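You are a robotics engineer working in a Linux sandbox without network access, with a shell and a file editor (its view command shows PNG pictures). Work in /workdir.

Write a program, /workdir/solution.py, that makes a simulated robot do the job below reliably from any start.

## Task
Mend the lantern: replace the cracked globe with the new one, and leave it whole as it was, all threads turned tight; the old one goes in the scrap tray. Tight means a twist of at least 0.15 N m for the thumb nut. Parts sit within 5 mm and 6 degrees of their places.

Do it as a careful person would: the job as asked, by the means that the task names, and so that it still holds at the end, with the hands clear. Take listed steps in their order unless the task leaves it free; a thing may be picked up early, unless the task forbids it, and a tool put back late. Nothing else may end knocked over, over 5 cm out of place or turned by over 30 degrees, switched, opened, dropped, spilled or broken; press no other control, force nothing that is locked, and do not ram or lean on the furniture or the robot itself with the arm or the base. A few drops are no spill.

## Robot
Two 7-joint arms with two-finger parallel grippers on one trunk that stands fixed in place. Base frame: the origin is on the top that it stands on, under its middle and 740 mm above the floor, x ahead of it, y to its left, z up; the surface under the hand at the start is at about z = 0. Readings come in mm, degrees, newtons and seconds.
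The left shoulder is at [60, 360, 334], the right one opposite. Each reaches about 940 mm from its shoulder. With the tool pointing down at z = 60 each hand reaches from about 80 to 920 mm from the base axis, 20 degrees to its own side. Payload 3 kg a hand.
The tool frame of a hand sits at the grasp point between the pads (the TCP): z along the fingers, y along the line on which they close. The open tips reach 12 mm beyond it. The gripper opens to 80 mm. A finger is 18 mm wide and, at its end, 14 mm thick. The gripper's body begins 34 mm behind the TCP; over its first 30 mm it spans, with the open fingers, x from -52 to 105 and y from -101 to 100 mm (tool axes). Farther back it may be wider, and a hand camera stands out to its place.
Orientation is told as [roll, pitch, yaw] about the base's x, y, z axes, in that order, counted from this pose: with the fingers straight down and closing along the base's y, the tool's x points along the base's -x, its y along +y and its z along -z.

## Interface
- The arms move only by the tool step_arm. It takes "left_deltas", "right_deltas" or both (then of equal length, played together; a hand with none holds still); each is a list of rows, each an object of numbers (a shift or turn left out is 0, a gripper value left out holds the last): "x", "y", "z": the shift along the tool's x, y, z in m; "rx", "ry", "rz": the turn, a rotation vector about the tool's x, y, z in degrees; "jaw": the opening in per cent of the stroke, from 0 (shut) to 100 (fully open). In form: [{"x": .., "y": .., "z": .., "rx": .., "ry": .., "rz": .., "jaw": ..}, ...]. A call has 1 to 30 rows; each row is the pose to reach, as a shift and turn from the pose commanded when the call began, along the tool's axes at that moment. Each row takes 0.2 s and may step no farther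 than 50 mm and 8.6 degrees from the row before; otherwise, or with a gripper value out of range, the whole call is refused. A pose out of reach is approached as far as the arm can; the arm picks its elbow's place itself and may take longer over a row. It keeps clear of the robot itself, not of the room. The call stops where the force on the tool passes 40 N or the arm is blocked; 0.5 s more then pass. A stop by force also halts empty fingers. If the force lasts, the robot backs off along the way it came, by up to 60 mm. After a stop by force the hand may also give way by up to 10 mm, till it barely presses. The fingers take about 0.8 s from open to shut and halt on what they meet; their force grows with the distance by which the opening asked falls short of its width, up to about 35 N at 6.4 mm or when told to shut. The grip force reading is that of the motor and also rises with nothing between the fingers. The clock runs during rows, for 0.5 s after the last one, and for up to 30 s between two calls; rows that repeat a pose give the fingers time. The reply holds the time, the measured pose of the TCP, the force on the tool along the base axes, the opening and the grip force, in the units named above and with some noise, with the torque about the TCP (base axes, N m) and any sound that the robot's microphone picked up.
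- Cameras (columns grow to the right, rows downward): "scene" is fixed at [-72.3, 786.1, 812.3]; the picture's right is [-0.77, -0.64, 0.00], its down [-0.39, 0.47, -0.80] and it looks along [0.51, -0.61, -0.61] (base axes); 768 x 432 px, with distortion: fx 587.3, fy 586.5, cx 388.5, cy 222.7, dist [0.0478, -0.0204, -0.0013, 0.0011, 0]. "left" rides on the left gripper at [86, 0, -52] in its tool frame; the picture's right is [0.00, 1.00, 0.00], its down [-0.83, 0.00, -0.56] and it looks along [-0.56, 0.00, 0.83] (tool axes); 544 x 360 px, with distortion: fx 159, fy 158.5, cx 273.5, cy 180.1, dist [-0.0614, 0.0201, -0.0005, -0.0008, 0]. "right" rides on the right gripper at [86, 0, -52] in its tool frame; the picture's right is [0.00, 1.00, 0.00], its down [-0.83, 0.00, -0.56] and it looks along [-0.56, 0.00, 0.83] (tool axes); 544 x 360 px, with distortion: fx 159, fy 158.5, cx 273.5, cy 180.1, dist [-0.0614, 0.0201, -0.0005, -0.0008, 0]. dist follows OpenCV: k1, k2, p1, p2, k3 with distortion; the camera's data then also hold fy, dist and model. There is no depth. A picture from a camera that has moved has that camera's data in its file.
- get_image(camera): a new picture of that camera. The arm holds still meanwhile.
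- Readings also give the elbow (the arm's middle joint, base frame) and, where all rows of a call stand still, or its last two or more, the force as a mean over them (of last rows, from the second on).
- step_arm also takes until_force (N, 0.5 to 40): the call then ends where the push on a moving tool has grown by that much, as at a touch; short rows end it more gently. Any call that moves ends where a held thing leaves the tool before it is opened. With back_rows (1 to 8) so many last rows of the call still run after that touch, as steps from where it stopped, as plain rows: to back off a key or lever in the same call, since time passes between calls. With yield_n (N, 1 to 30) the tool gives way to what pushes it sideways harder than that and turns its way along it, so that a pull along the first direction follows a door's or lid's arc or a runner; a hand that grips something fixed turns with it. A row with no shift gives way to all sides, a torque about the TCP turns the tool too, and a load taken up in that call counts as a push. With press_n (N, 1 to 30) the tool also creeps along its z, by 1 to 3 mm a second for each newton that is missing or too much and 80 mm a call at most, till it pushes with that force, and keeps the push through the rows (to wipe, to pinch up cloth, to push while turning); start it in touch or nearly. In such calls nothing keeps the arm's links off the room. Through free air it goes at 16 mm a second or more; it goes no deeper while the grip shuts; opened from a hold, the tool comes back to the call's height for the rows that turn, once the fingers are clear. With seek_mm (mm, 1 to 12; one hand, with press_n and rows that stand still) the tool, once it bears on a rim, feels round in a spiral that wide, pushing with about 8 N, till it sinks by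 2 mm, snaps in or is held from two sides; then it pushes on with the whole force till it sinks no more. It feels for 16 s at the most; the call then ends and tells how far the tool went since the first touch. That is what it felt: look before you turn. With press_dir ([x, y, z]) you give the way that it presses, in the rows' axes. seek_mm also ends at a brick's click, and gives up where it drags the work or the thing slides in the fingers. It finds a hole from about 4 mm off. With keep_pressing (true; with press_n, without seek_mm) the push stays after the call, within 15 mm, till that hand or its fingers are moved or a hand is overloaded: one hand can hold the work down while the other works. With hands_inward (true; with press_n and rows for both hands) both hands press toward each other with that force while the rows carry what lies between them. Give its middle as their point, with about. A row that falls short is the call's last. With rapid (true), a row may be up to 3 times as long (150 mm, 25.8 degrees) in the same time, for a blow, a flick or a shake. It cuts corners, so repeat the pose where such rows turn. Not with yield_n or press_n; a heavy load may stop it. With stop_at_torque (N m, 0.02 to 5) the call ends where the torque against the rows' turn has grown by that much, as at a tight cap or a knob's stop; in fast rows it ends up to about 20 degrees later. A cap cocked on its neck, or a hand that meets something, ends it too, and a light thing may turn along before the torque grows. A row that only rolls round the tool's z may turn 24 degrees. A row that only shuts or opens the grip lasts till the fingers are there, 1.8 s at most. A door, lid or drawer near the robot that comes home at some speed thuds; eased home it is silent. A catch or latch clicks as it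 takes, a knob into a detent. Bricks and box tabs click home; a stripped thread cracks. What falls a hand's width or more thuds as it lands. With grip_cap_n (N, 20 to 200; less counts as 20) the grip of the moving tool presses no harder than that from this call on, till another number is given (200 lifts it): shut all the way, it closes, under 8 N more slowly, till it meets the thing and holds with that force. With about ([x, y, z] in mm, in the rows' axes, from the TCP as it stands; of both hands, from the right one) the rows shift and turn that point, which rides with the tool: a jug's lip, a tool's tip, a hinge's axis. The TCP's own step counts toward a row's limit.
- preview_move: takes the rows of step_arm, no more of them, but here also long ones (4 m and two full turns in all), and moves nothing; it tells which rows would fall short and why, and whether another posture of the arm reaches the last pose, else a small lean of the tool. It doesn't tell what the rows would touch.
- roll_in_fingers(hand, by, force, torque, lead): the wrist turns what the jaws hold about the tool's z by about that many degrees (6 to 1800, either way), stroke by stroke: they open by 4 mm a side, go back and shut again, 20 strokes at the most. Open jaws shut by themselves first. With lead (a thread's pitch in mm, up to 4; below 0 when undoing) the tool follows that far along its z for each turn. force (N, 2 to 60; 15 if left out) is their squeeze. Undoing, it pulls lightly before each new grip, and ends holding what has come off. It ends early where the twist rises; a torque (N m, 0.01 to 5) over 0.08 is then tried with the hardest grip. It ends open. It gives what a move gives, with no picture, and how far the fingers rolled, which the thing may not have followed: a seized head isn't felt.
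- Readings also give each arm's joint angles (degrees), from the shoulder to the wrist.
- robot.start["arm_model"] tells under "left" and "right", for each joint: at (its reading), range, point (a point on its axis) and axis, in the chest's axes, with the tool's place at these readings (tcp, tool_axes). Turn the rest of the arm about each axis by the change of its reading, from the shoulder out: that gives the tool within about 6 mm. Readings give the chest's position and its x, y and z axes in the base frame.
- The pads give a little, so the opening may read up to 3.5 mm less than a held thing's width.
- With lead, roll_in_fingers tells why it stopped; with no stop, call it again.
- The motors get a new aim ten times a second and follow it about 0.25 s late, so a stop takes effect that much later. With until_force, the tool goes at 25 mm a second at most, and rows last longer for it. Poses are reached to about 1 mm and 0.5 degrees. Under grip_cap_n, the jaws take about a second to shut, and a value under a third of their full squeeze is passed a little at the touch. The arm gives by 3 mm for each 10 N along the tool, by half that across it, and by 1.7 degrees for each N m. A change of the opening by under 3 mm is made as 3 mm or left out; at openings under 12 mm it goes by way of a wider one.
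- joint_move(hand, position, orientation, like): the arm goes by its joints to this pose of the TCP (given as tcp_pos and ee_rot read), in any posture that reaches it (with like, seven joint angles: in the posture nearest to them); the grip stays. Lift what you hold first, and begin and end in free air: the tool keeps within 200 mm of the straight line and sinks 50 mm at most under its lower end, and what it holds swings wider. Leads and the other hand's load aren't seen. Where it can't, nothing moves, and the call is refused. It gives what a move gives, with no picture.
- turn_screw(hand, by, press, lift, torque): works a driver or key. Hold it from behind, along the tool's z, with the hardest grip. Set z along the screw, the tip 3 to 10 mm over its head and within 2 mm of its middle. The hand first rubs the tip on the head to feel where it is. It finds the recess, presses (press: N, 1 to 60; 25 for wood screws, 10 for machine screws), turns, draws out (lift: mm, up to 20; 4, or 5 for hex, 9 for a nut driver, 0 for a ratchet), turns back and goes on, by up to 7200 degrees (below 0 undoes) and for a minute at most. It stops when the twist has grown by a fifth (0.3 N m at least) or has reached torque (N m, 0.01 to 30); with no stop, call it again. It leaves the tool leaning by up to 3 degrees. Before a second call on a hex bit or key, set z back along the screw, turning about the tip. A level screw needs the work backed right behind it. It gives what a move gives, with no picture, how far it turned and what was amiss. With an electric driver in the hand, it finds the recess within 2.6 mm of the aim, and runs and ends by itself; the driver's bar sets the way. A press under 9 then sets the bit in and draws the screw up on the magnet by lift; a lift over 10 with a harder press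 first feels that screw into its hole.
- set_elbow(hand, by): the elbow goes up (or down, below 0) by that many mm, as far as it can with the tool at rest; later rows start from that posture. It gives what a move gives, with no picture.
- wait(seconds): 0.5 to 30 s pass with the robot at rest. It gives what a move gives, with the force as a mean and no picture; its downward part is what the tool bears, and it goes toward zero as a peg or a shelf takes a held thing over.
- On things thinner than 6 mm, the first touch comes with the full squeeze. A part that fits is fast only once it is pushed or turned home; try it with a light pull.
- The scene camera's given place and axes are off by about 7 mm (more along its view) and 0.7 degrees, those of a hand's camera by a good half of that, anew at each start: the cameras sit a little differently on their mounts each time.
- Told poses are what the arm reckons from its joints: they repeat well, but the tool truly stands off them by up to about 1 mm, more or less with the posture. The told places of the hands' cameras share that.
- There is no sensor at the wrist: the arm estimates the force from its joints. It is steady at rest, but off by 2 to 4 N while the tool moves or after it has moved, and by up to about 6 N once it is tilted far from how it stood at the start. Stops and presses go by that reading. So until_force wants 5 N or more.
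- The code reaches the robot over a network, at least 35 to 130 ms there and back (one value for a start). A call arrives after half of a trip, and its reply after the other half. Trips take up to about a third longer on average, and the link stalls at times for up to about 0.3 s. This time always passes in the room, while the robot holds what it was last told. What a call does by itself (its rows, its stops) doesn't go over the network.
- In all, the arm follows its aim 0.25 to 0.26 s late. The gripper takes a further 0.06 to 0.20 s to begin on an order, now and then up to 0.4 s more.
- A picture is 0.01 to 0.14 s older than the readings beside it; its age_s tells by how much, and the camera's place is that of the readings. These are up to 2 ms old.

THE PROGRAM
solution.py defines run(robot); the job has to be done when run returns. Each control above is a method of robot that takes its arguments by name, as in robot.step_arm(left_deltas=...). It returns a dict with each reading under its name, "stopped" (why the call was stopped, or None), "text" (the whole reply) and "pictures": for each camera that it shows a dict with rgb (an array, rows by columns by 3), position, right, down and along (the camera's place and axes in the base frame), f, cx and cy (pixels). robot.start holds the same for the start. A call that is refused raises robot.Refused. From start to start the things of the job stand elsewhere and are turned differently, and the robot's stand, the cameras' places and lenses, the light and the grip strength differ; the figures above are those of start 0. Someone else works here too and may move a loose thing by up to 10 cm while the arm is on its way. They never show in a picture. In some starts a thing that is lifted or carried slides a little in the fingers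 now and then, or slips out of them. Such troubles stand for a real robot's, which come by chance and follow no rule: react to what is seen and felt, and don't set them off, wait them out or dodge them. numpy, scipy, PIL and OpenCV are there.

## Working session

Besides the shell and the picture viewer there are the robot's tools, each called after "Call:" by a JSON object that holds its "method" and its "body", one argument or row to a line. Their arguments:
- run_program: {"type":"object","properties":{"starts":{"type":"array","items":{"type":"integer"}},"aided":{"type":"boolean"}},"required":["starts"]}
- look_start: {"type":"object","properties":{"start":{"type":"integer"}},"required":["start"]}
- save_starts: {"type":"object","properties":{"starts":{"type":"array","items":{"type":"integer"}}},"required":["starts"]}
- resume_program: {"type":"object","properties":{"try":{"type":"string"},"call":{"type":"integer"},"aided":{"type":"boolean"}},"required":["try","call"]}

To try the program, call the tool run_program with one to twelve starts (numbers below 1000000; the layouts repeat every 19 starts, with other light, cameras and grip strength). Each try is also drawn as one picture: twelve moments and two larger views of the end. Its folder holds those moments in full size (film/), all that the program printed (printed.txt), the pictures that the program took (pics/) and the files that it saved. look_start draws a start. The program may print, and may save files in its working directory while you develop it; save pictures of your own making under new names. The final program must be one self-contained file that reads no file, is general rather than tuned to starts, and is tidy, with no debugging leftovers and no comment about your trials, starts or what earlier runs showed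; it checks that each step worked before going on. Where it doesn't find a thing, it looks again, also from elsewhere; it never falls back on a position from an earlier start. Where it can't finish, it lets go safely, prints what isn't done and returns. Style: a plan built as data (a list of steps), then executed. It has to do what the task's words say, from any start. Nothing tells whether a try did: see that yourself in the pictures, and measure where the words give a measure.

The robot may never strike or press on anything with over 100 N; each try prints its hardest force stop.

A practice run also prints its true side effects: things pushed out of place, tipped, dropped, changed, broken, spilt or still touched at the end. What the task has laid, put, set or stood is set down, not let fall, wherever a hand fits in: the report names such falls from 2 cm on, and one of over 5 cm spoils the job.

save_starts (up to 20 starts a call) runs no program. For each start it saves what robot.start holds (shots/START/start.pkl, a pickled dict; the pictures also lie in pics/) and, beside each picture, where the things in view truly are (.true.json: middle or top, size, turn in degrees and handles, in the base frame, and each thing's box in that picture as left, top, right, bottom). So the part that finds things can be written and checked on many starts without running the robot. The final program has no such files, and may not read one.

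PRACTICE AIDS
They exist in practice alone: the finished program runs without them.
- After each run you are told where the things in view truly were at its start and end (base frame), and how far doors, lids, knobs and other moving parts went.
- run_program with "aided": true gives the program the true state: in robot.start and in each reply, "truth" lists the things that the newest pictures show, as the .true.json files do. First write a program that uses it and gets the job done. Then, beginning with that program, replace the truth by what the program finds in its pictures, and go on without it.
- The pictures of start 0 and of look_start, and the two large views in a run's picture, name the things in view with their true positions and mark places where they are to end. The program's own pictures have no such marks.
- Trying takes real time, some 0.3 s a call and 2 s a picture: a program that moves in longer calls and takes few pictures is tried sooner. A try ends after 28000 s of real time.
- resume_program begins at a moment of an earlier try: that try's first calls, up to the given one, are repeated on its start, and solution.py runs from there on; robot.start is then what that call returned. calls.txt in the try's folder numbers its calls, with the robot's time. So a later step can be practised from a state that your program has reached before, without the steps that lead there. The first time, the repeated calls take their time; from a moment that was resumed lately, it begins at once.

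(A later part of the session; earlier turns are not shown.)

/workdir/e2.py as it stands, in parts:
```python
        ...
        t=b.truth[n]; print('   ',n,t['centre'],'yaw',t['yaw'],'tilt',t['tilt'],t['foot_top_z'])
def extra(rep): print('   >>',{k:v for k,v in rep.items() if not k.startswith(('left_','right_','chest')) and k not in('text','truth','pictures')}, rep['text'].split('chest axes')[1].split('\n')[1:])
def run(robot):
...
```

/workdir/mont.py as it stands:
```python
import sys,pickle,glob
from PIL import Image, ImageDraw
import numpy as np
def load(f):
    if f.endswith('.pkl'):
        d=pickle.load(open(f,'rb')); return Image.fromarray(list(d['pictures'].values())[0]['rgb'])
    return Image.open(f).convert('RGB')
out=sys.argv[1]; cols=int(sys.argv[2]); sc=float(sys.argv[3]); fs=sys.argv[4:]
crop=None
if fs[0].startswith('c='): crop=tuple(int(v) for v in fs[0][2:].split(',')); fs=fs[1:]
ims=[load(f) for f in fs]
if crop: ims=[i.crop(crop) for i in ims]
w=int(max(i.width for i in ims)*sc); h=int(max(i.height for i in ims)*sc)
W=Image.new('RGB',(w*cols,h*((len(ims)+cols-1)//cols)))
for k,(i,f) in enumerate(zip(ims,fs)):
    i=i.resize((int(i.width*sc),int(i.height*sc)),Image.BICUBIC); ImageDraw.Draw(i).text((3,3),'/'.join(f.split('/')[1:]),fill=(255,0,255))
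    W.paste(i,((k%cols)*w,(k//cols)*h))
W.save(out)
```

```bash
cd /workdir; head -c 1500 runs/005_start0/printed.txt; ls runs/005_start0/; python3 mont.py tmp/a.png 4 1.6 c=122,60,422,310 runs/005_start0/snap*left*.pkl
```

```text
put t 200.5 p [317.8, 343.5, 54.7] r [-0.7, -0.7, 1.0] F [-0.5, 0.3, 0.0] M [-0.04, -0.29, 0.0] w 23.7 g 34.6 j [-72.7, -34.0, 104.7, 170.0, 91.3, 32.9, -55.0] stop stopped in row 7 (left hand): the arm was blocked (forearm on something outside); the commanded pose is now the measured one
    thumb nut [318.0, 343.0, 7.0] yaw -45.0 tilt 0 [0.0, 14.0]
at t 209.2 p [409.0, 201.7, 244.5] r [-0.1, 0.1, -0.1] F [-0.8, 0.7, 0.0] M [-0.04, -0.2, 0.21] w 69.7 g 0.0 j [-48.7, -61.9, 69.6, 150.0, 58.8, 75.4, -19.8] stop None
grip t 210.8 p [409.0, 201.5, 244.6] r [-0.1, 0.1, -0.1] F [-0.5, 0.2, -0.1] M [0.02, -0.09, 0.18] w 45.2 g 34.2 j [-48.7, -61.9, 69.6, 150.0, 58.8, 75.4, -19.8] stop None
lift t 213.9 p [408.7, 200.9, 304.9] r [-0.1, 0.1, 0.0] F [-1.6, -1.4, 0.5] M [0.0, -0.13, -0.17] w 45.2 g 35.0 j [-47.7, -62.6, 61.1, 145.7, 51.8, 82.2, -17.9] stop None
    vent cap [409.0, 201.0, 300.0] yaw 17.0 tilt 0 [292.0, 309.0]
    gas lantern base [409.0, 201.0, 129.0] yaw -41.0 tilt 0 [0.0, 259.0]
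put t 221.3 p [339.9, 449.8, 12.7] r [0.2, 0.0, 0.0] F [-0.6, 1.0, 0.8] M [-0.09, -0.13, 0.04] w 45.2 g 34.1 j [-144.1, -24.2, 146.9, 159.4, 90.0, 12.8, -84.8] stop stopped in row 7 (left hand): the force on the tool changed by as much as was asked; the commanded pose now lies on the row's line, as far along as the tool got
    vent cap [340.0, 450.0, 9.0] yaw 17.0 tilt 0 [0.0, 17.0]
at t 232.2 p [409.2, 201.6, 234.8] r [-0.2, -0.1, -0.1] F [-1.6, -0.6, 1.0] M [-0.23, -0.34, 0.16] w 50.2 g 0.calls.txt
film
film.png
pics
printed.txt
snap_000_left_pre_nut.pkl
snap_001_left_put_nut.pkl
snap_002_left_above.pkl
snap_003_left_above2.pkl
snap_004_left_at.pkl
snap_005_left_grip.pkl
snap_006_scene_grip.pkl
snap_007_left_lift.pkl
snap_008_scene_lift.pkl
snap_009_left_pre_cap.pkl
snap_010_left_put_cap.pkl
snap_011_left_above.pkl
snap_012_left_above2.pkl
snap_013_left_at.pkl
snap_014_left_grip.pkl
snap_015_scene_grip.pkl
snap_016_left_lift.pkl
snap_017_scene_lift.pkl
snap_018_left_pre_ade.pkl
snap_019_left_put_ade.pkl
snap_020_left_above.pkl
snap_021_left_above.pkl
snap_022_left_above.pkl
snap_023_scene_guard.pkl
snap_024_left_side.pkl
solution.py
```

View /workdir/tmp/a.png

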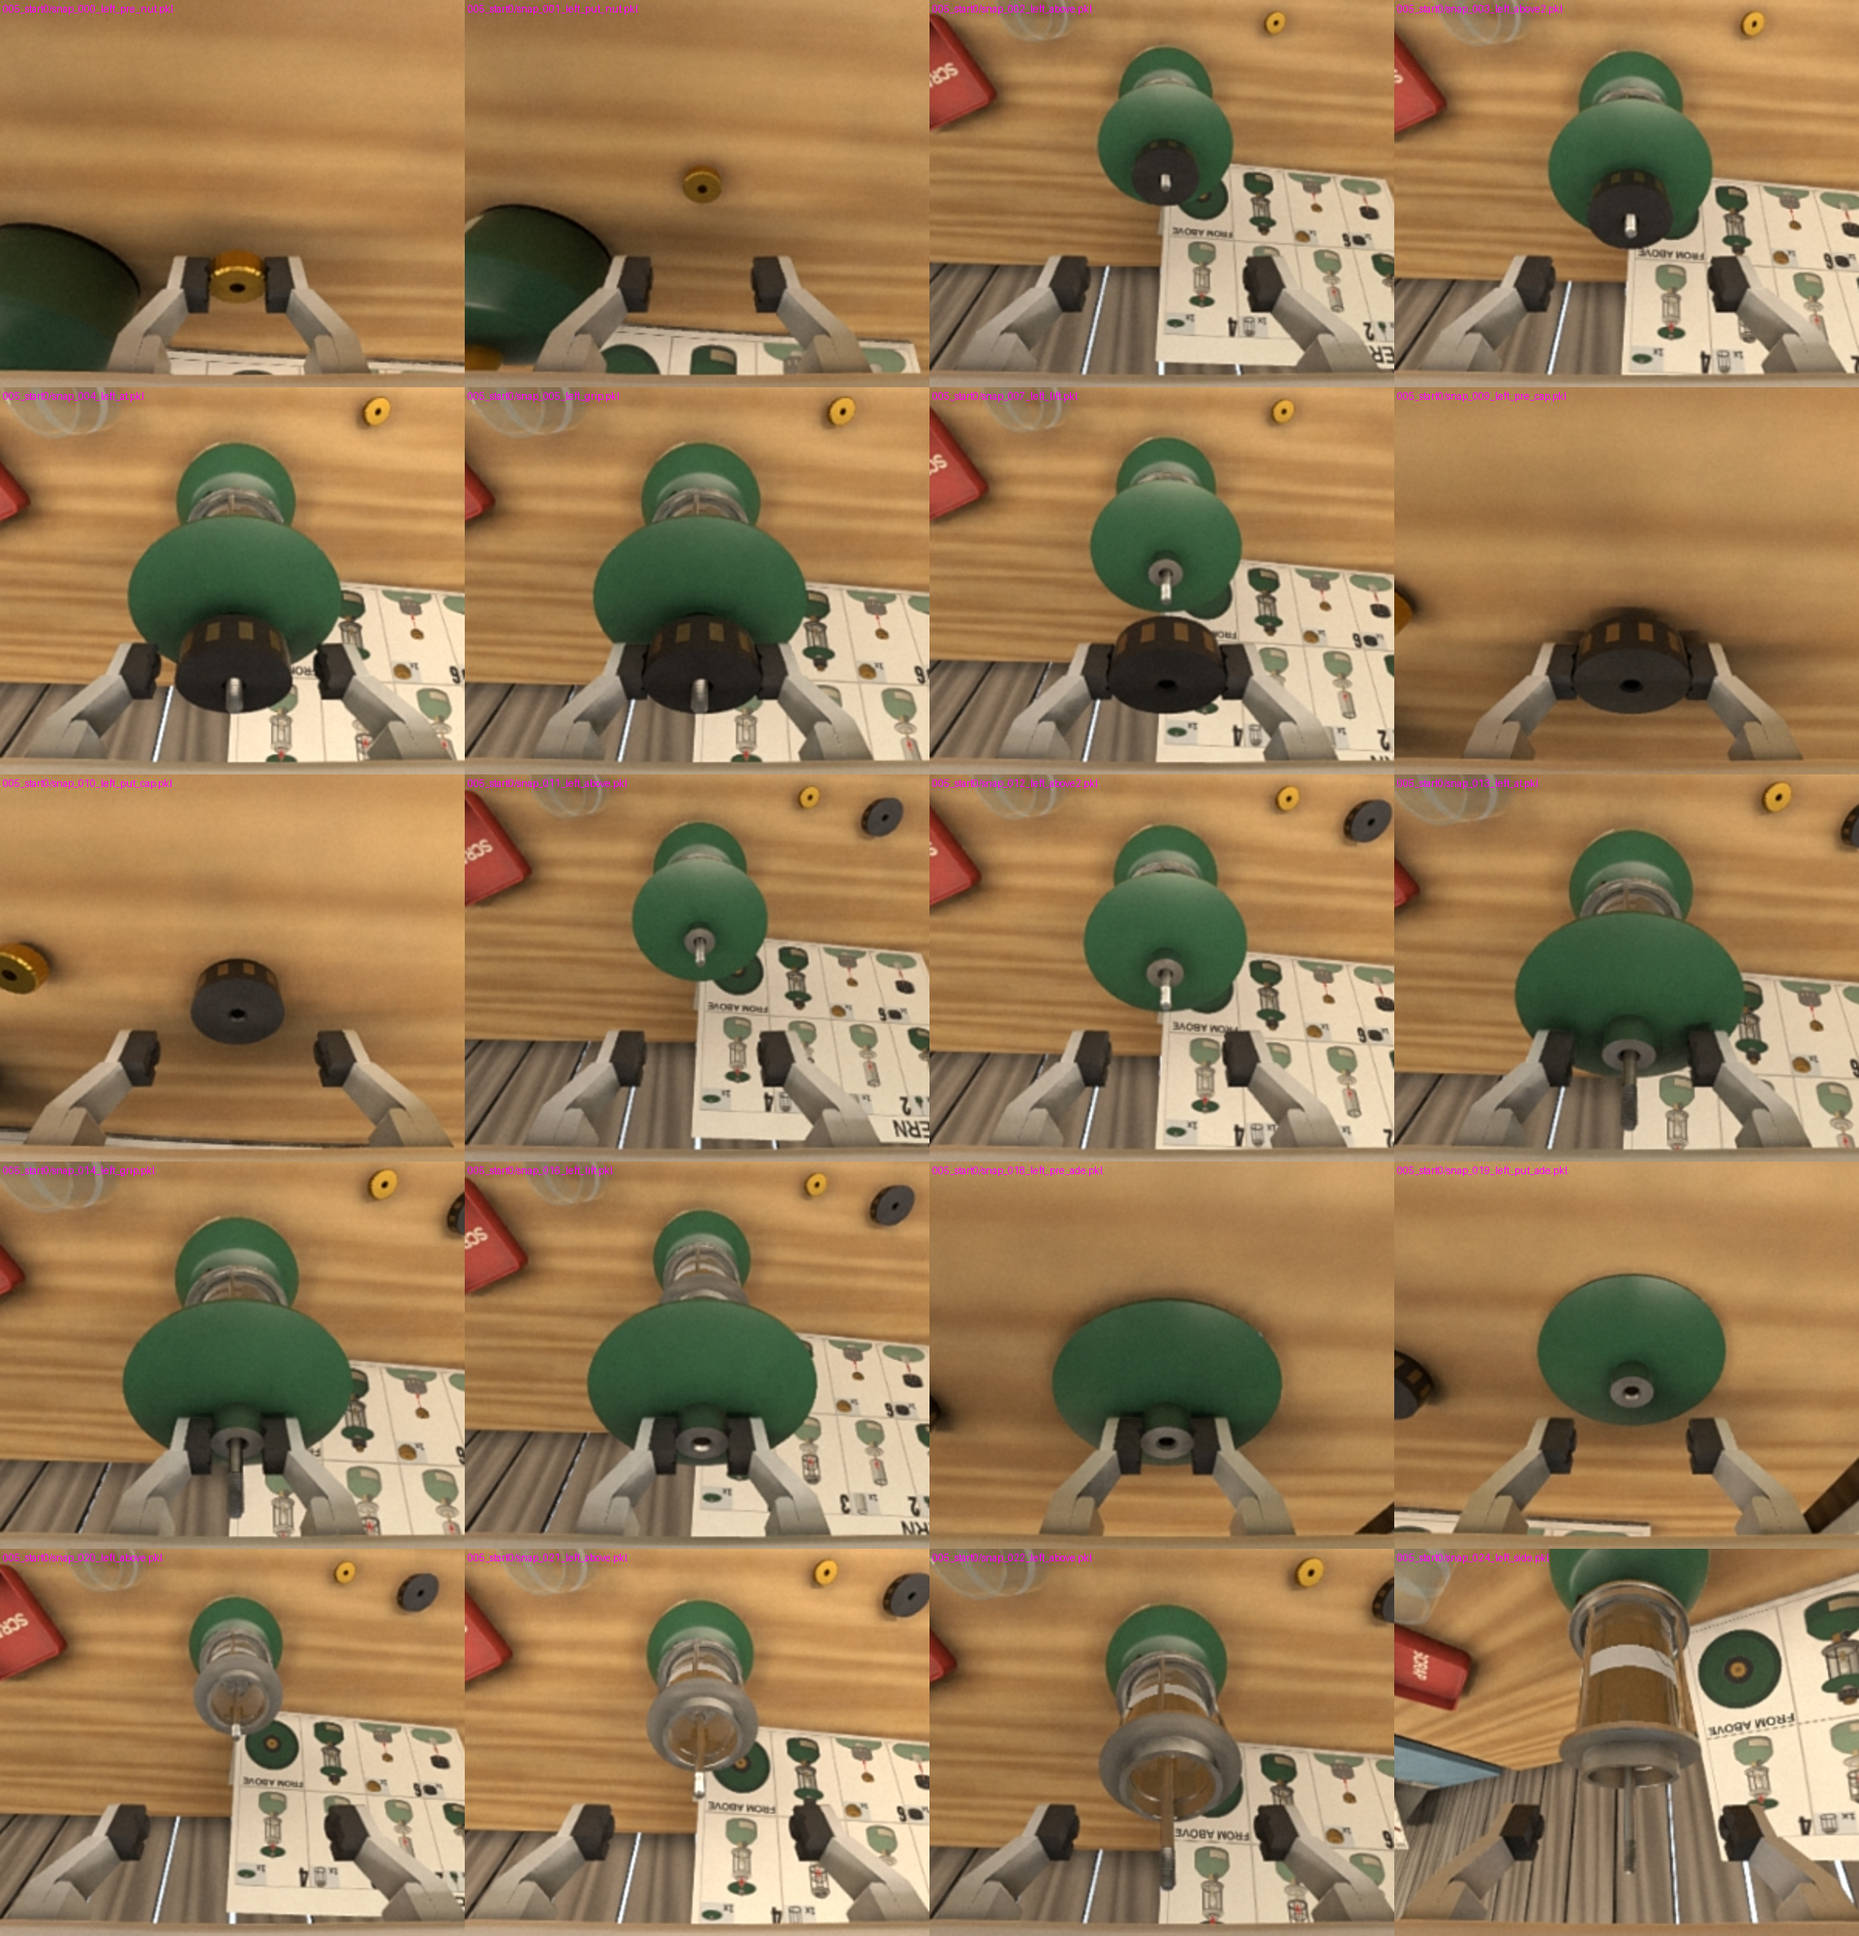

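View /workdir/runs/005_start0/film.png

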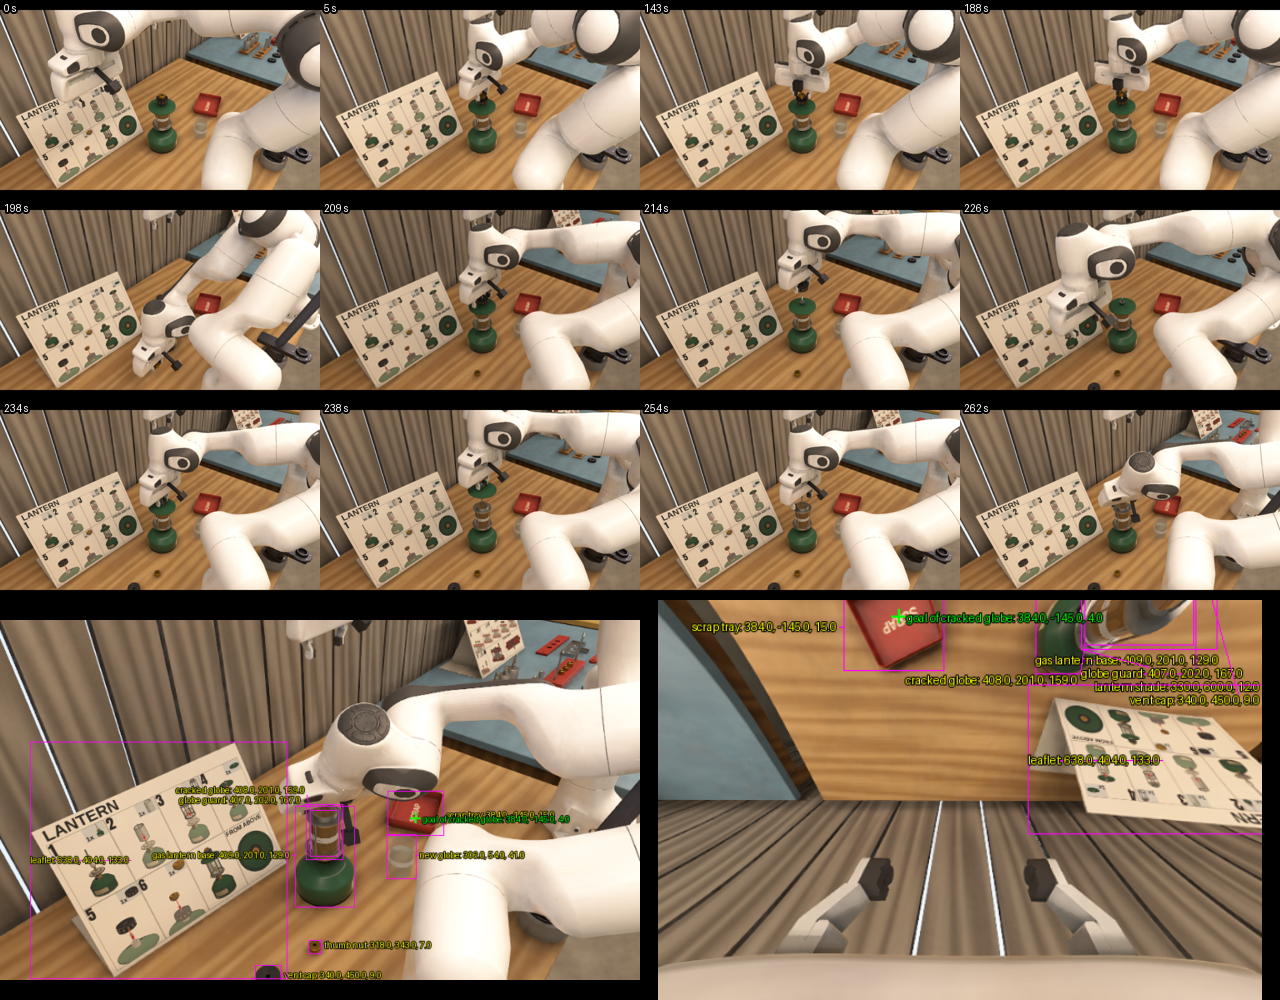

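```bash
cd /workdir; cat > cam.py <<'EOF'
import numpy as np, cv2
def project(p,P):
    P=np.asarray(P,float); d=P-p['position']
    z=d@p['along']; zz=np.where(z>1e-6,z,np.nan); x=d@p['right']/zz; y=d@p['down']/zz
    k1,k2,p1,p2,k3=p.get('dist',[0]*5)
    r2=x*x+y*y; g=1+r2*(k1+r2*(k2+r2*k3))
    xd=x*g+2*p1*x*y+p2*(r2+2*x*x); yd=y*g+p1*(r2+2*y*y)+2*p2*x*y
    return np.stack([p['f']*xd+p['cx'],p.get('fy',p['f'])*yd+p['cy']],-1)
def topview(p,x0,x1,y0,y1,z,res):
    xs=np.arange(x1,x0,-res); ys=np.arange(y1,y0,-res)
    X,Y=np.meshgrid(xs,ys,indexing='ij')
    uv=np.nan_to_num(project(p,np.stack([X,Y,np.full_like(X,z,dtype=float)],-1)),nan=-10).astype(np.float32)
    return cv2.remap(p['rgb'],uv[...,0],uv[...,1],cv2.INTER_LINEAR)
EOF
python3 - <<'EOF'
import pickle,numpy as np,cv2
from cam import *
from PIL import Image
tiles=[]
for i in range(19):
    s=pickle.load(open(f'shots/{i}/start.pkl','rb'))
    P=s['pictures']; print(i,[(c,round(P[c]['f']),P[c]['rgb'].shape[:2],P[c]['model'],np.round(P[c]['dist'],3).tolist()) for c in ('right',)], np.round(P['right']['position']-s['right_tcp_pos'],1), np.round(P['right']['along'],2), s['right_joint angles'])
    a=topview(P['right'],-200,900,-900,1000,0,4); b=topview(P['left'],-200,900,-900,1000,0,4); c=topview(P['scene'],-200,900,-900,1000,0,4)
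    m=a.sum(-1)==0; a[m]=b[m]; m=a.sum(-1)==0; a[m]=c[m]
    for y in range(-800,1000,200): cv2.line(a,((1000-y)//4,0),((1000-y)//4,300),(0,255,255) if y==0 else (0,120,255),1)
    for x in range(0,900,200): cv2.line(a,(0,(900-x)//4),(500,(900-x)//4),(0,255,255) if x==0 else (0,120,255),1)
    cv2.putText(a,str(i),(5,20),0,0.7,(255,0,255),2)
    tiles.append(a)
tiles.append(tiles[0]*0)
Image.fromarray(np.vstack([np.hstack(tiles[k:k+4]) for k in range(0,20,4)])).save('tmp/a.png')
EOF
```

```text
0 [('right', 159, (360, 544), 'radial', [-0.061, 0.02, -0.0, -0.001, 0.0])] [-85.9   1.   51.7] [ 0.56  0.   -0.83] [29.1, 11.9, 4.4, 87.7, -0.9, 80.5, 33.6]
1 [('right', 159, (360, 544), 'radial', [-0.061, 0.02, -0.0, -0.001, 0.0])] [-87.5  -0.1  51.6] [ 0.56 -0.   -0.83] [38.0, 2.8, 4.8, 104.3, -0.3, 72.8, 42.9]
2 [('right', 159, (360, 544), 'radial', [-0.061, 0.02, -0.0, -0.001, 0.0])] [-86.2  -0.9  52. ] [ 0.56  0.   -0.83] [37.6, 1.9, 4.2, 91.0, -0.2, 87.0, 41.7]
3 [('right', 159, (360, 544), 'radial', [-0.061, 0.02, -0.0, -0.001, 0.0])] [-86.5  -0.6  51.7] [ 0.56 -0.   -0.83] [14.4, 3.1, 5.1, 103.5, -0.3, 73.4, 19.5]
4 [('right', 159, (360, 544), 'radial', [-0.061, 0.02, -0.0, -0.001, 0.0])] [-87.    0.9  51.2] [ 0.56  0.   -0.83] [11.0, 6.0, 4.9, 94.0, -0.5, 80.0, 15.9]
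5 [('right', 159, (360, 544), 'radial', [-0.061, 0.02, -0.0, -0.001, 0.0])] [-85.8   0.8  51.7] [ 0.56  0.   -0.83] [12.9, -9.4, 5.7, 102.9, 1.0, 86.4, 18.4]
6 [('right', 159, (360, 544), 'radial', [-0.061, 0.02, -0.0, -0.001, 0.0])] [-87.5  -0.1  51.8] [ 0.56  0.   -0.83] [18.6, 6.7, 5.8, 83.8, -0.7, 89.5, 24.3]
7 [('right', 159, (360, 544), 'radial', [-0.061, 0.02, -0.0, -0.001, 0.0])] [-86.3  -1.   51.3] [ 0.56  0.   -0.83] [27.8, 7.6, 4.9, 87.1, -0.7, 85.3, 32.8]
8 [('right', 159, (360, 544), 'radial', [-0.061, 0.02, -0.0, -0.001, 0.0])] [-86.6   0.7  51.6] [ 0.56 -0.   -0.83] [29.7, -17.8, 9.8, 113.6, 3.0, 83.9, 38.8]
9 [('right', 159, (360, 544), 'radial', [-0.061, 0.02, -0.0, -0.001, 0.0])] [-85.1   0.1  51.9] [ 0.56  0.   -0.83] [29.9, -17.2, 10.5, 118.1, 3.1, 78.9, 39.3]
10 [('right', 159, (360, 544), 'radial', [-0.061, 0.02, -0.0, -0.001, 0.0])] [-86.4   0.7  51.5] [ 0.56  0.   -0.83] [22.9, -5.5, 14.0, 110.2, 1.4, 74.9, 36.4]
11 [('right', 159, (360, 544), 'radial', [-0.061, 0.02, -0.0, -0.001, 0.0])] [-87.2  -0.8  51.7] [ 0.56 -0.   -0.83] [20.1, 2.2, 5.3, 97.1, -0.2, 80.6, 25.3]
12 [('right', 159, (360, 544), 'radial', [-0.061, 0.02, -0.0, -0.001, 0.0])] [-87.3  -0.1  51.7] [ 0.56  0.   -0.83] [45.0, -3.6, 5.0, 101.9, 0.4, 81.5, 49.9]
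13 [('right', 159, (360, 544), 'radial', [-0.061, 0.02, -0.0, -0.001, 0.0])] [-86.7  -1.2  51.9] [ 0.56 -0.   -0.83] [13.9, -6.5, 5.3, 100.2, 0.6, 86.2, 19.1]
14 [('right', 159, (360, 544), 'radial', [-0.061, 0.02, -0.0, -0.001, 0.0])] [-86.   -1.2  51.4] [ 0.56  0.   -0.83] [31.1, -17.0, 9.6, 118.4, 2.8, 78.3, 39.7]
15 [('right', 159, (360, 544), 'radial', [-0.061, 0.02, -0.0, -0.001, 0.0])] [-85.9   0.6  51.7] [ 0.56  0.   -0.83] [37.0, 1.3, 4.9, 99.5, -0.1, 79.2, 42.0]
16 [('right', 159, (360, 544), 'radial', [-0.061, 0.02, -0.0, -0.001, 0.0])] [-87.4   0.8  51.7] [ 0.56  0.   -0.83] [5.3, -0.8, 4.4, 97.8, 0.1, 83.0, 9.7]
17 [('right', 159, (360, 544), 'radial', [-0.061, 0.02, -0.0, -0.001, 0.0])] [-85.5   0.3  52.1] [ 0.56  0.   -0.83] [23.2, -5.2, 13.7, 107.8, 1.3, 77.4, 36.5]
18 [('right', 159, (360, 544), 'radial', [-0.061, 0.02, -0.0, -0.001, 0.0])] [-87.7  -0.4  51.4] [ 0.56 -0.   -0.83] [24.1, -6.1, 5.6, 107.4, 0.3, 78.9, 29.1]
```

View /workdir/tmp/a.png

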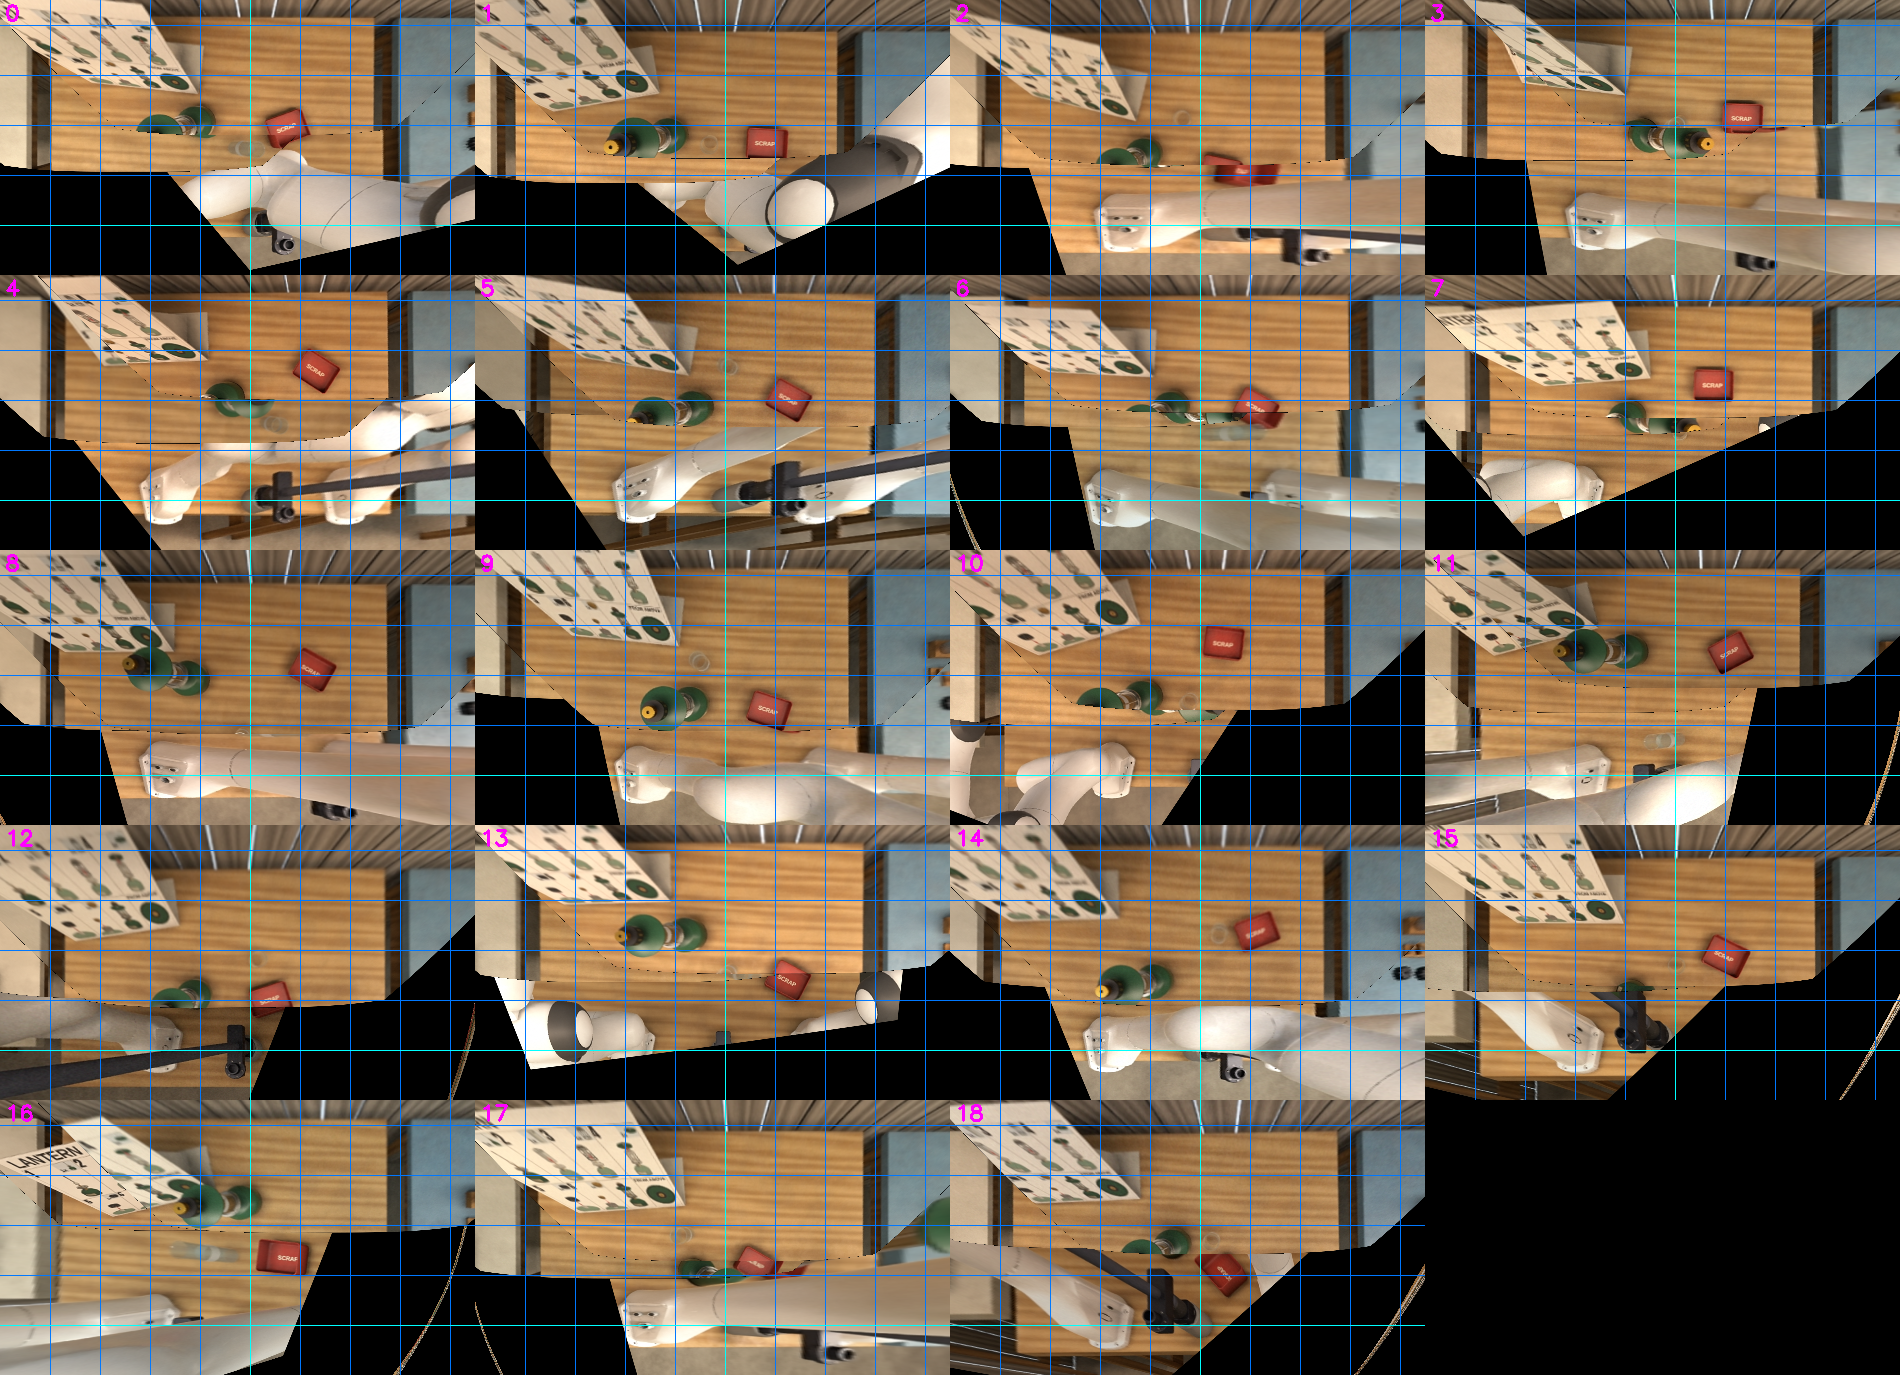

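```bash
cd /workdir; cat > kin.py <<'EOF'
import numpy as np
from scipy.spatial.transform import Rotation as Rot
R0=np.diag([-1.,1.,-1.])
def rot_of(rpy): return Rot.from_euler('xyz',rpy,degrees=True).as_matrix()@R0
class Kin:
    def __init__(s,start,hand):
        m=start['arm_model'][hand]; C=np.array(start['chest axes']).T; c=np.array(start['chest position'])
        s.at=np.array(m['at']); s.lim=np.array(m['range'])
        s.pt=np.array(m['point'])@C.T+c; s.ax=np.array(m['axis'])@C.T; s.ax/=np.linalg.norm(s.ax,axis=1)[:,None]
        s.tcp=C@m['tcp']+c; s.R=Rot.from_matrix(C@np.array(m['tool_axes']).T).as_matrix()
    def frames(s,q):
        q=np.atleast_2d(q); n=len(q); R=np.tile(np.eye(3),(n,1,1)); t=np.zeros((n,3)); Rs=[];ts=[]
        for j in range(7):
            Rj=Rot.from_rotvec(np.radians(q[:,j]-s.at[j])[:,None]*s.ax[j]).as_matrix()
            t=t+np.einsum('nij,nj->ni',R,s.pt[j]-Rj@s.pt[j]); R=R@Rj; Rs.append(R); ts.append(t)
        return np.stack(Rs,1),np.stack(ts,1)
    def fk(s,q):
        Rs,ts=s.frames(q); p=Rs[:,6]@s.tcp+ts[:,6]; R=Rs[:,6]@s.R
        ax=np.einsum('njab,jb->nja',Rs,s.ax); pt=np.einsum('njab,jb->nja',Rs,s.pt)+ts
        J=np.concatenate([np.cross(ax,p[:,None]-pt)/1000,ax],2).transpose(0,2,1)
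        return p,R,J
    def step(s,q,p,R,it=3,clip=True):
        q=np.array(np.atleast_2d(q),float)
        for _ in range(it):
            pc,Rc,J=s.fk(q)
            e=np.concatenate([(p-pc)/1000,Rot.from_matrix(R@Rc.transpose(0,2,1)).as_rotvec()],1)
            dq=np.einsum('nji,nj->ni',J,np.linalg.solve(J@J.transpose(0,2,1)+1e-5*np.eye(6),e[...,None])[...,0])
            dq=np.degrees(dq); dq*=np.minimum(1,25/np.abs(dq).max(1).clip(1e-9))[:,None]
            q+=dq
            if clip: q=np.clip(q,s.lim[:,0],s.lim[:,1])
        return q
    def follow(s,q,p,R,n=30):
        p0,Ra,_=s.fk(q); rv=Rot.from_matrix(R@Ra[0].T).as_rotvec()
        for k in range(1,n+1): q=s.step(q,p0+(np.array(p)-p0)*k/n,Rot.from_rotvec(rv*k/n).as_matrix()@Ra[0])
        return q[0]
EOF
python3 - <<'EOF'
import pickle,glob,numpy as np
from kin import *
np.set_printoptions(precision=1,suppress=True,linewidth=150)
s=pickle.load(open('shots/0/start.pkl','rb'))
K=Kin(s,'left'); q=np.array(s['left_joint angles'])
for f in sorted(glob.glob('runs/003_start0/snap*left*.pkl'))[:7]:
    d=pickle.load(open(f,'rb')); qt=np.array(d['left_joint angles'])
    qp=K.follow(q,d['left_tcp_pos'],rot_of(d['left_ee_rot']))
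    print(qp,qt,K.fk(qt)[0][0]-d['left_tcp_pos']); q=qt
K=Kin(s,'right')
Rs,ts=K.frames(np.array([0,0,0,0,0,180,0]))
print(np.einsum('jab,jb->ja',Rs[0],K.pt)+ts[0]); print(np.einsum('jab,jb->ja',Rs[0],K.ax)); print(K.fk(np.array([0,0,0,0,0,180,0]))[:2])
EOF
python3 mont.py tmp/a.png 2 2.5 c=340,60,640,330 runs/005_start0/film/11*.png runs/005_start0/film/09*.png; python3 -c "
from PIL import Image; import glob; print(Image.open(glob.glob('/workdir/runs/005_start0/film/11*.png')[0]).size)"
```

```text
[ -6.1 -35.4  25.4 139.   14.8  74.2  11.1] [ -5.9 -35.3  25.3 139.   14.7  74.2  11.2] [-0.  -0.5 -0.1]
[ -5.6 -32.5  27.6 147.2  16.2  63.3  10.7] [ -5.2 -32.5  27.2 147.3  16.   63.2  10.9] [-0.   0.5 -0. ]
[ -5.2 -29.   29.3 151.6  16.8  55.4  11.2] [ -5.  -28.9  29.1 151.6  16.6  55.4  11.4] [-0.1  0.1 -0.4]
[  6.  -26.8  18.2 152.   10.2  54.  -43.8] [  5.5 -26.8  18.7 152.   10.4  54.1 -44. ] [-0.1  0.5 -0.6]
[ 16.1 -26.    8.4 152.2   4.6  53.7 -99. ] [ 16.9 -26.    7.7 152.2   4.1  53.6 -98.6] [-0.4 -0.7  0.2]
[  6.5 -23.8  18.3 154.5  10.   48.5 -43.4] [  5.4 -23.9  19.4 154.4  10.6  48.7 -43.8] [-0.  -0.   0.1]
[ -5.  -25.8  30.4 154.3  16.6  49.4  12. ] [ -4.2 -25.6  29.6 154.3  16.1  49.3  12.5] [-0.4 -0.1 -0.4]
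[[  59.9 -360.2  334. ]
 [  59.9 -360.2  334. ]
 [  59.9 -360.2  650. ]
 [ 142.4 -360.2  650. ]
 [  59.9 -360.2 1034.1]
 [  59.9 -360.2 1034.1]
 [ 147.8 -360.3  927.1]]
[[ 0.  0.  1.]
 [ 0.  1.  0.]
 [ 0.  0.  1.]
 [ 0.  1.  0.]
 [ 0. -0.  1.]
 [ 0.  1.  0.]
 [-0.  0. -1.]]
(array([[ 147.8, -360.3,  827.1]]), array([[[-1.,  0., -0.],
        [ 0.,  1.,  0.],
        [ 0.,  0., -1.]]]))
(640, 400)
```

```bash
cd /workdir; cat >> kin.py <<'EOF'
def side_R(a,th):
    a,th=np.radians(a),np.radians(th); a,th=np.broadcast_arrays(a,th)
    z=np.stack([np.sin(th)*np.cos(a),np.sin(th)*np.sin(a),-np.cos(th)],-1)
    x=np.stack([np.cos(th)*np.cos(a),np.cos(th)*np.sin(a),np.sin(th)],-1)
    return np.stack([x,np.cross(z,x),z],-1)
EOF
cat > t1.py <<'EOF'
import pickle,glob,numpy as np,json,time
from kin import *
np.set_printoptions(precision=0,suppress=True,linewidth=200)
s=pickle.load(open('shots/0/start.pkl','rb'))
K=Kin(s,'right'); rng=np.random.default_rng(0)
for name,P in [('L far',(492,179,190)),('L mid',(350,150,190)),('L near',(206,127,190)),('G',(320,0,74)),('Gn',(148,-8,74)),('T',(279,-257,78)),('park',(550,-200,92))]:
    print(name,P)
    for a in range(-180,180,20):
        n=300
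        q=rng.uniform(K.lim[:,0],K.lim[:,1],(n,7)); q[:,0]=rng.uniform(-60,120,n); q[:,1]=rng.uniform(-30,70,n); q[:,2]=rng.uniform(-70,70,n); q[:,3]=rng.uniform(60,150,n)
        R=side_R(a,65); q=K.step(q,np.array(P),R,it=40)
        p,Rc,_=K.fk(q); ok=(np.linalg.norm(p-P,axis=1)<1)&(np.abs(Rc-R).max((1,2))<0.01)&(np.abs(q[:,2])<90)
        if not ok.any(): continue
        m=np.minimum(q-K.lim[:,0],K.lim[:,1]-q).min(1); m[~ok]=-99; i=m.argmax()
        if m[i]>8: print('   ',a,round(m[i]),q[i])
EOF
time python3 t1.py
```

```text
L far (492, 179, 190)
    -60 34 [ 67.  65.  -2.  47. -49. 109. -53.]
    -40 52 [ 67.  47.  -1.  79. -60.  87. -51.]
    -20 62 [ 65.  37.  -0.  97. -75.  69. -50.]
    0 66 [ 71.  31. -12. 108. -90.  48. -47.]
    20 51 [  94.   36.  -44.  110. -113.   19.  -26.]
    40 15 [   3.   39.   51.  115. -149.   37.  -50.]
    60 12 [108.  47. -60. 116. 152.  38.  59.]
    80 44 [  8.  37.  46. 109. 120.  17.  21.]
    100 65 [ 25.  31.  21. 109.  90.  42.  46.]
    120 63 [38. 36.  1. 99. 77. 66. 50.]
    140 53 [35. 46.  2. 81. 61. 84. 51.]
    160 37 [ 35.  62.   3.  53.  50. 105.  53.]
L mid (350, 150, 190)
    -180 54 [ 45.  45.   1.  81.  42. 105.  37.]
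    -160 43 [ 48.  56.   2.  60.  30. 121.  31.]
    -80 42 [ 73.  57.  -2.  59. -29. 122. -31.]
    -60 54 [ 76.  45.  -1.  81. -41. 105. -37.]
    -40 64 [ 78.  35.  -1.  99. -53.  90. -40.]
    -20 61 [ 35.  37.  49. 113. -87.  96. -37.]
    0 49 [ 62.  20.  13. 125. -90.  64. -40.]
    20 43 [ 116.   22.  -50.  131. -106.   33.  -29.]
    40 23 [  26.   16.   38.  135. -141.   41.  -31.]
    80 22 [104.  18. -46. 135. 142.  42.  33.]
    100 45 [-12.  38.  70. 129. 103.  18.  22.]
    120 48 [ 55.  19.  -8. 126.  90.  62.  39.]
    140 61 [ 87.  38. -50. 113.  88.  96.  38.]
    160 64 [43. 35.  1. 99. 54. 89. 40.]
L near (206, 127, 190)
    -180 64 [ 91.  34. -41. 110.  62. 105.  25.]
    -160 64 [ 57.  35.   1.  98.  35. 103.  29.]
    -140 57 [ 63.  42.   0.  85.  23. 114.  21.]
    -120 53 [ 69.  46.   1.  76.   9. 122.   9.]
    -100 52 [ 76.  47.  -0.  75.  -5. 123.  -5.]
    -80 55 [ 82.  44.  -1.  81. -19. 117. -17.]
    -60 62 [ 88.  37.  -1.  93. -31. 107. -26.]
    -40 68 [ 76.  31.  16. 106. -49. 100. -28.]
    -20 56 [ 37.  42.  63. 118. -79. 110. -26.]
    0 42 [ 31.  31.  65. 132. -90.  93. -33.]
    20 32 [132.  11. -45. 142. -92.  51. -33.]
    40 27 [ 128.    6.  -46.  147. -122.   43.  -25.]
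    60 11 [ -14.   26.   85.  151. -153.   48.  -39.]
    100 28 [-10.  16.  77. 146. 134.  32.  11.]
    120 31 [-15.  28.  78. 143.  95.  30.  27.]
    140 38 [110.  21. -56. 136.  90.  81.  34.]
    160 51 [112.  39. -64. 123.  83. 106.  29.]
G (320, 0, 74)
    -180 60 [ 39.  39.   0. 110.  35.  90.  19.]
    -160 55 [ 43.  44.   1. 101.  21.  97.  14.]
    -140 52 [ 49.  47.   1.  95.   9. 103.   6.]
    -120 52 [ 56.  47.  -0.  94.  -4. 104.  -3.]
    -100 54 [ 63.  45.  -1.  98. -16. 100. -11.]
    -80 58 [ 68.  41.  -0. 106. -29.  93. -17.]
    -60 59 [ 49.  40.  25. 115. -53.  94. -13.]
    -40 49 [ 22.  50.  54. 125. -82. 106. -11.]
    -20 37 [ 33.  35.  42. 137. -90.  87. -16.]
    0 29 [129.  38. -54. 145. -89.  34. -11.]
    20 27 [ 137.   46.  -61.  147. -126.   28.   19.]
    40 8 [ 122.   31.  -51.  154. -156.   48.   21.]
    80 24 [-25.  41.  58. 149. 140.  35. -24.]
    100 31 [-39.  67.  71. 143. 100.   5. -10.]
    120 33 [ 46.  25. -12. 141.  90.  69.  16.]
    140 44 [ 90.  50. -57. 130.  90. 106.  14.]
    160 55 [ 72.  43. -39. 119.  66.  98.  11.]
Gn (148, -8, 74)
    -180 41 [116.  54. -62. 133.  75. 112.  -1.]
    -160 50 [110.  48. -52. 124.  57. 106.  -5.]
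    -140 56 [101.  42. -37. 118.  38. 100.  -5.]
    -120 59 [ 94.  40. -24. 115.  20.  96.  -6.]
    -100 60 [ 58.  39.  20. 114. -11.  95.   8.]
    -80 58 [ 56.  40.  29. 116. -27.  97.   5.]
    -60 54 [ 47.  45.  44. 120. -46. 102.   6.]
    -40 47 [ 40.  50.  56. 127. -64. 108.   4.]
    -20 37 [ 30.  62.  67. 137. -85. 120.  -1.]
    0 26 [ 42.  37.  56. 148. -89.  95.  -8.]
    20 17 [142.  22. -40. 157. -92.  51.  -6.]
    40 12 [ 151.   23.  -49.  162. -120.   48.    7.]
    100 14 [-26.  53.  63. 160. 140.  30. -44.]
    120 19 [-30.  65.  70. 155. 105.   7. -20.]
    140 20 [ 68.  19. -16. 154.  90.  70.   9.]
    160 30 [119.  51. -64. 144.  89. 109.   6.]
T (279, -257, 78)
    -180 37 [ 88.  61. -66. 137.  47. 107. -33.]
    -160 38 [ 94.  58. -63. 136.  37.  99. -37.]
    -140 38 [-41.  60.  65. 136. -42. 104.  36.]
    -120 36 [-32.  56.  64. 138. -49. 106.  27.]
    -100 32 [-30.  63.  69. 142. -62. 116.  24.]
    -80 24 [-25.  59.  69. 150. -72. 116.  17.]
    -60 16 [-29.  72.  72. 158. -90. 131.  10.]
    -20 14 [ 147.   69.  -33.  156.  150.  -16. -190.]
    60 12 [-112.   75.   54.  162.  142.   -7.  -86.]
    100 10 [ 73.  53. -71. 164.  90. 114.  -5.]
    120 21 [ 82.  78. -73. 153.  85. 135. -16.]
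    140 29 [ 81.  69. -71. 145.  69. 123. -23.]
    160 34 [ 83.  64. -68. 140.  57. 115. -28.]
park (550, -200, 92)
    -180 43 [ 12.  56.   0.  73.  12. 114.  11.]
    -160 41 [ 19.  58.  -0.  70.  -1. 117.  -1.]
    -140 43 [ 25.  56.  -1.  75. -15. 113. -13.]
    -120 49 [ 31.  50.  -1.  86. -27. 103. -22.]
    -100 56 [ 35.  43.  -1.  99. -40.  92. -26.]
    -80 62 [ 28.  37.   9. 112. -60.  84. -26.]
    -60 50 [ -6.  41.  45. 124. -91.  93. -24.]
    -40 40 [ 60.  28. -27. 134. -90.  50. -22.]
    -20 40 [  97.   56.  -66.  134. -120.   14.   14.]
    0 12 [  50.   22.  -25.  143. -152.   46.    0.]
    40 18 [-21.  24.  30. 142. 146.  45.  -0.]
    60 40 [-62.  57.  67. 134. 108.  13.  -5.]
    80 41 [ -5.  26.   7. 133.  90.  60.  23.]
    100 52 [ 43.  43. -46. 122.  88.  95.  23.]
    120 61 [  0.  38.   1. 110.  52.  83.  28.]
    140 54 [ 3. 45.  1. 97. 38. 94. 26.]
    160 48 [  7.  51.   1.  84.  25. 106.  20.]
real	0m5.886s
user	0m6.044s
sys	0m0.040s
```

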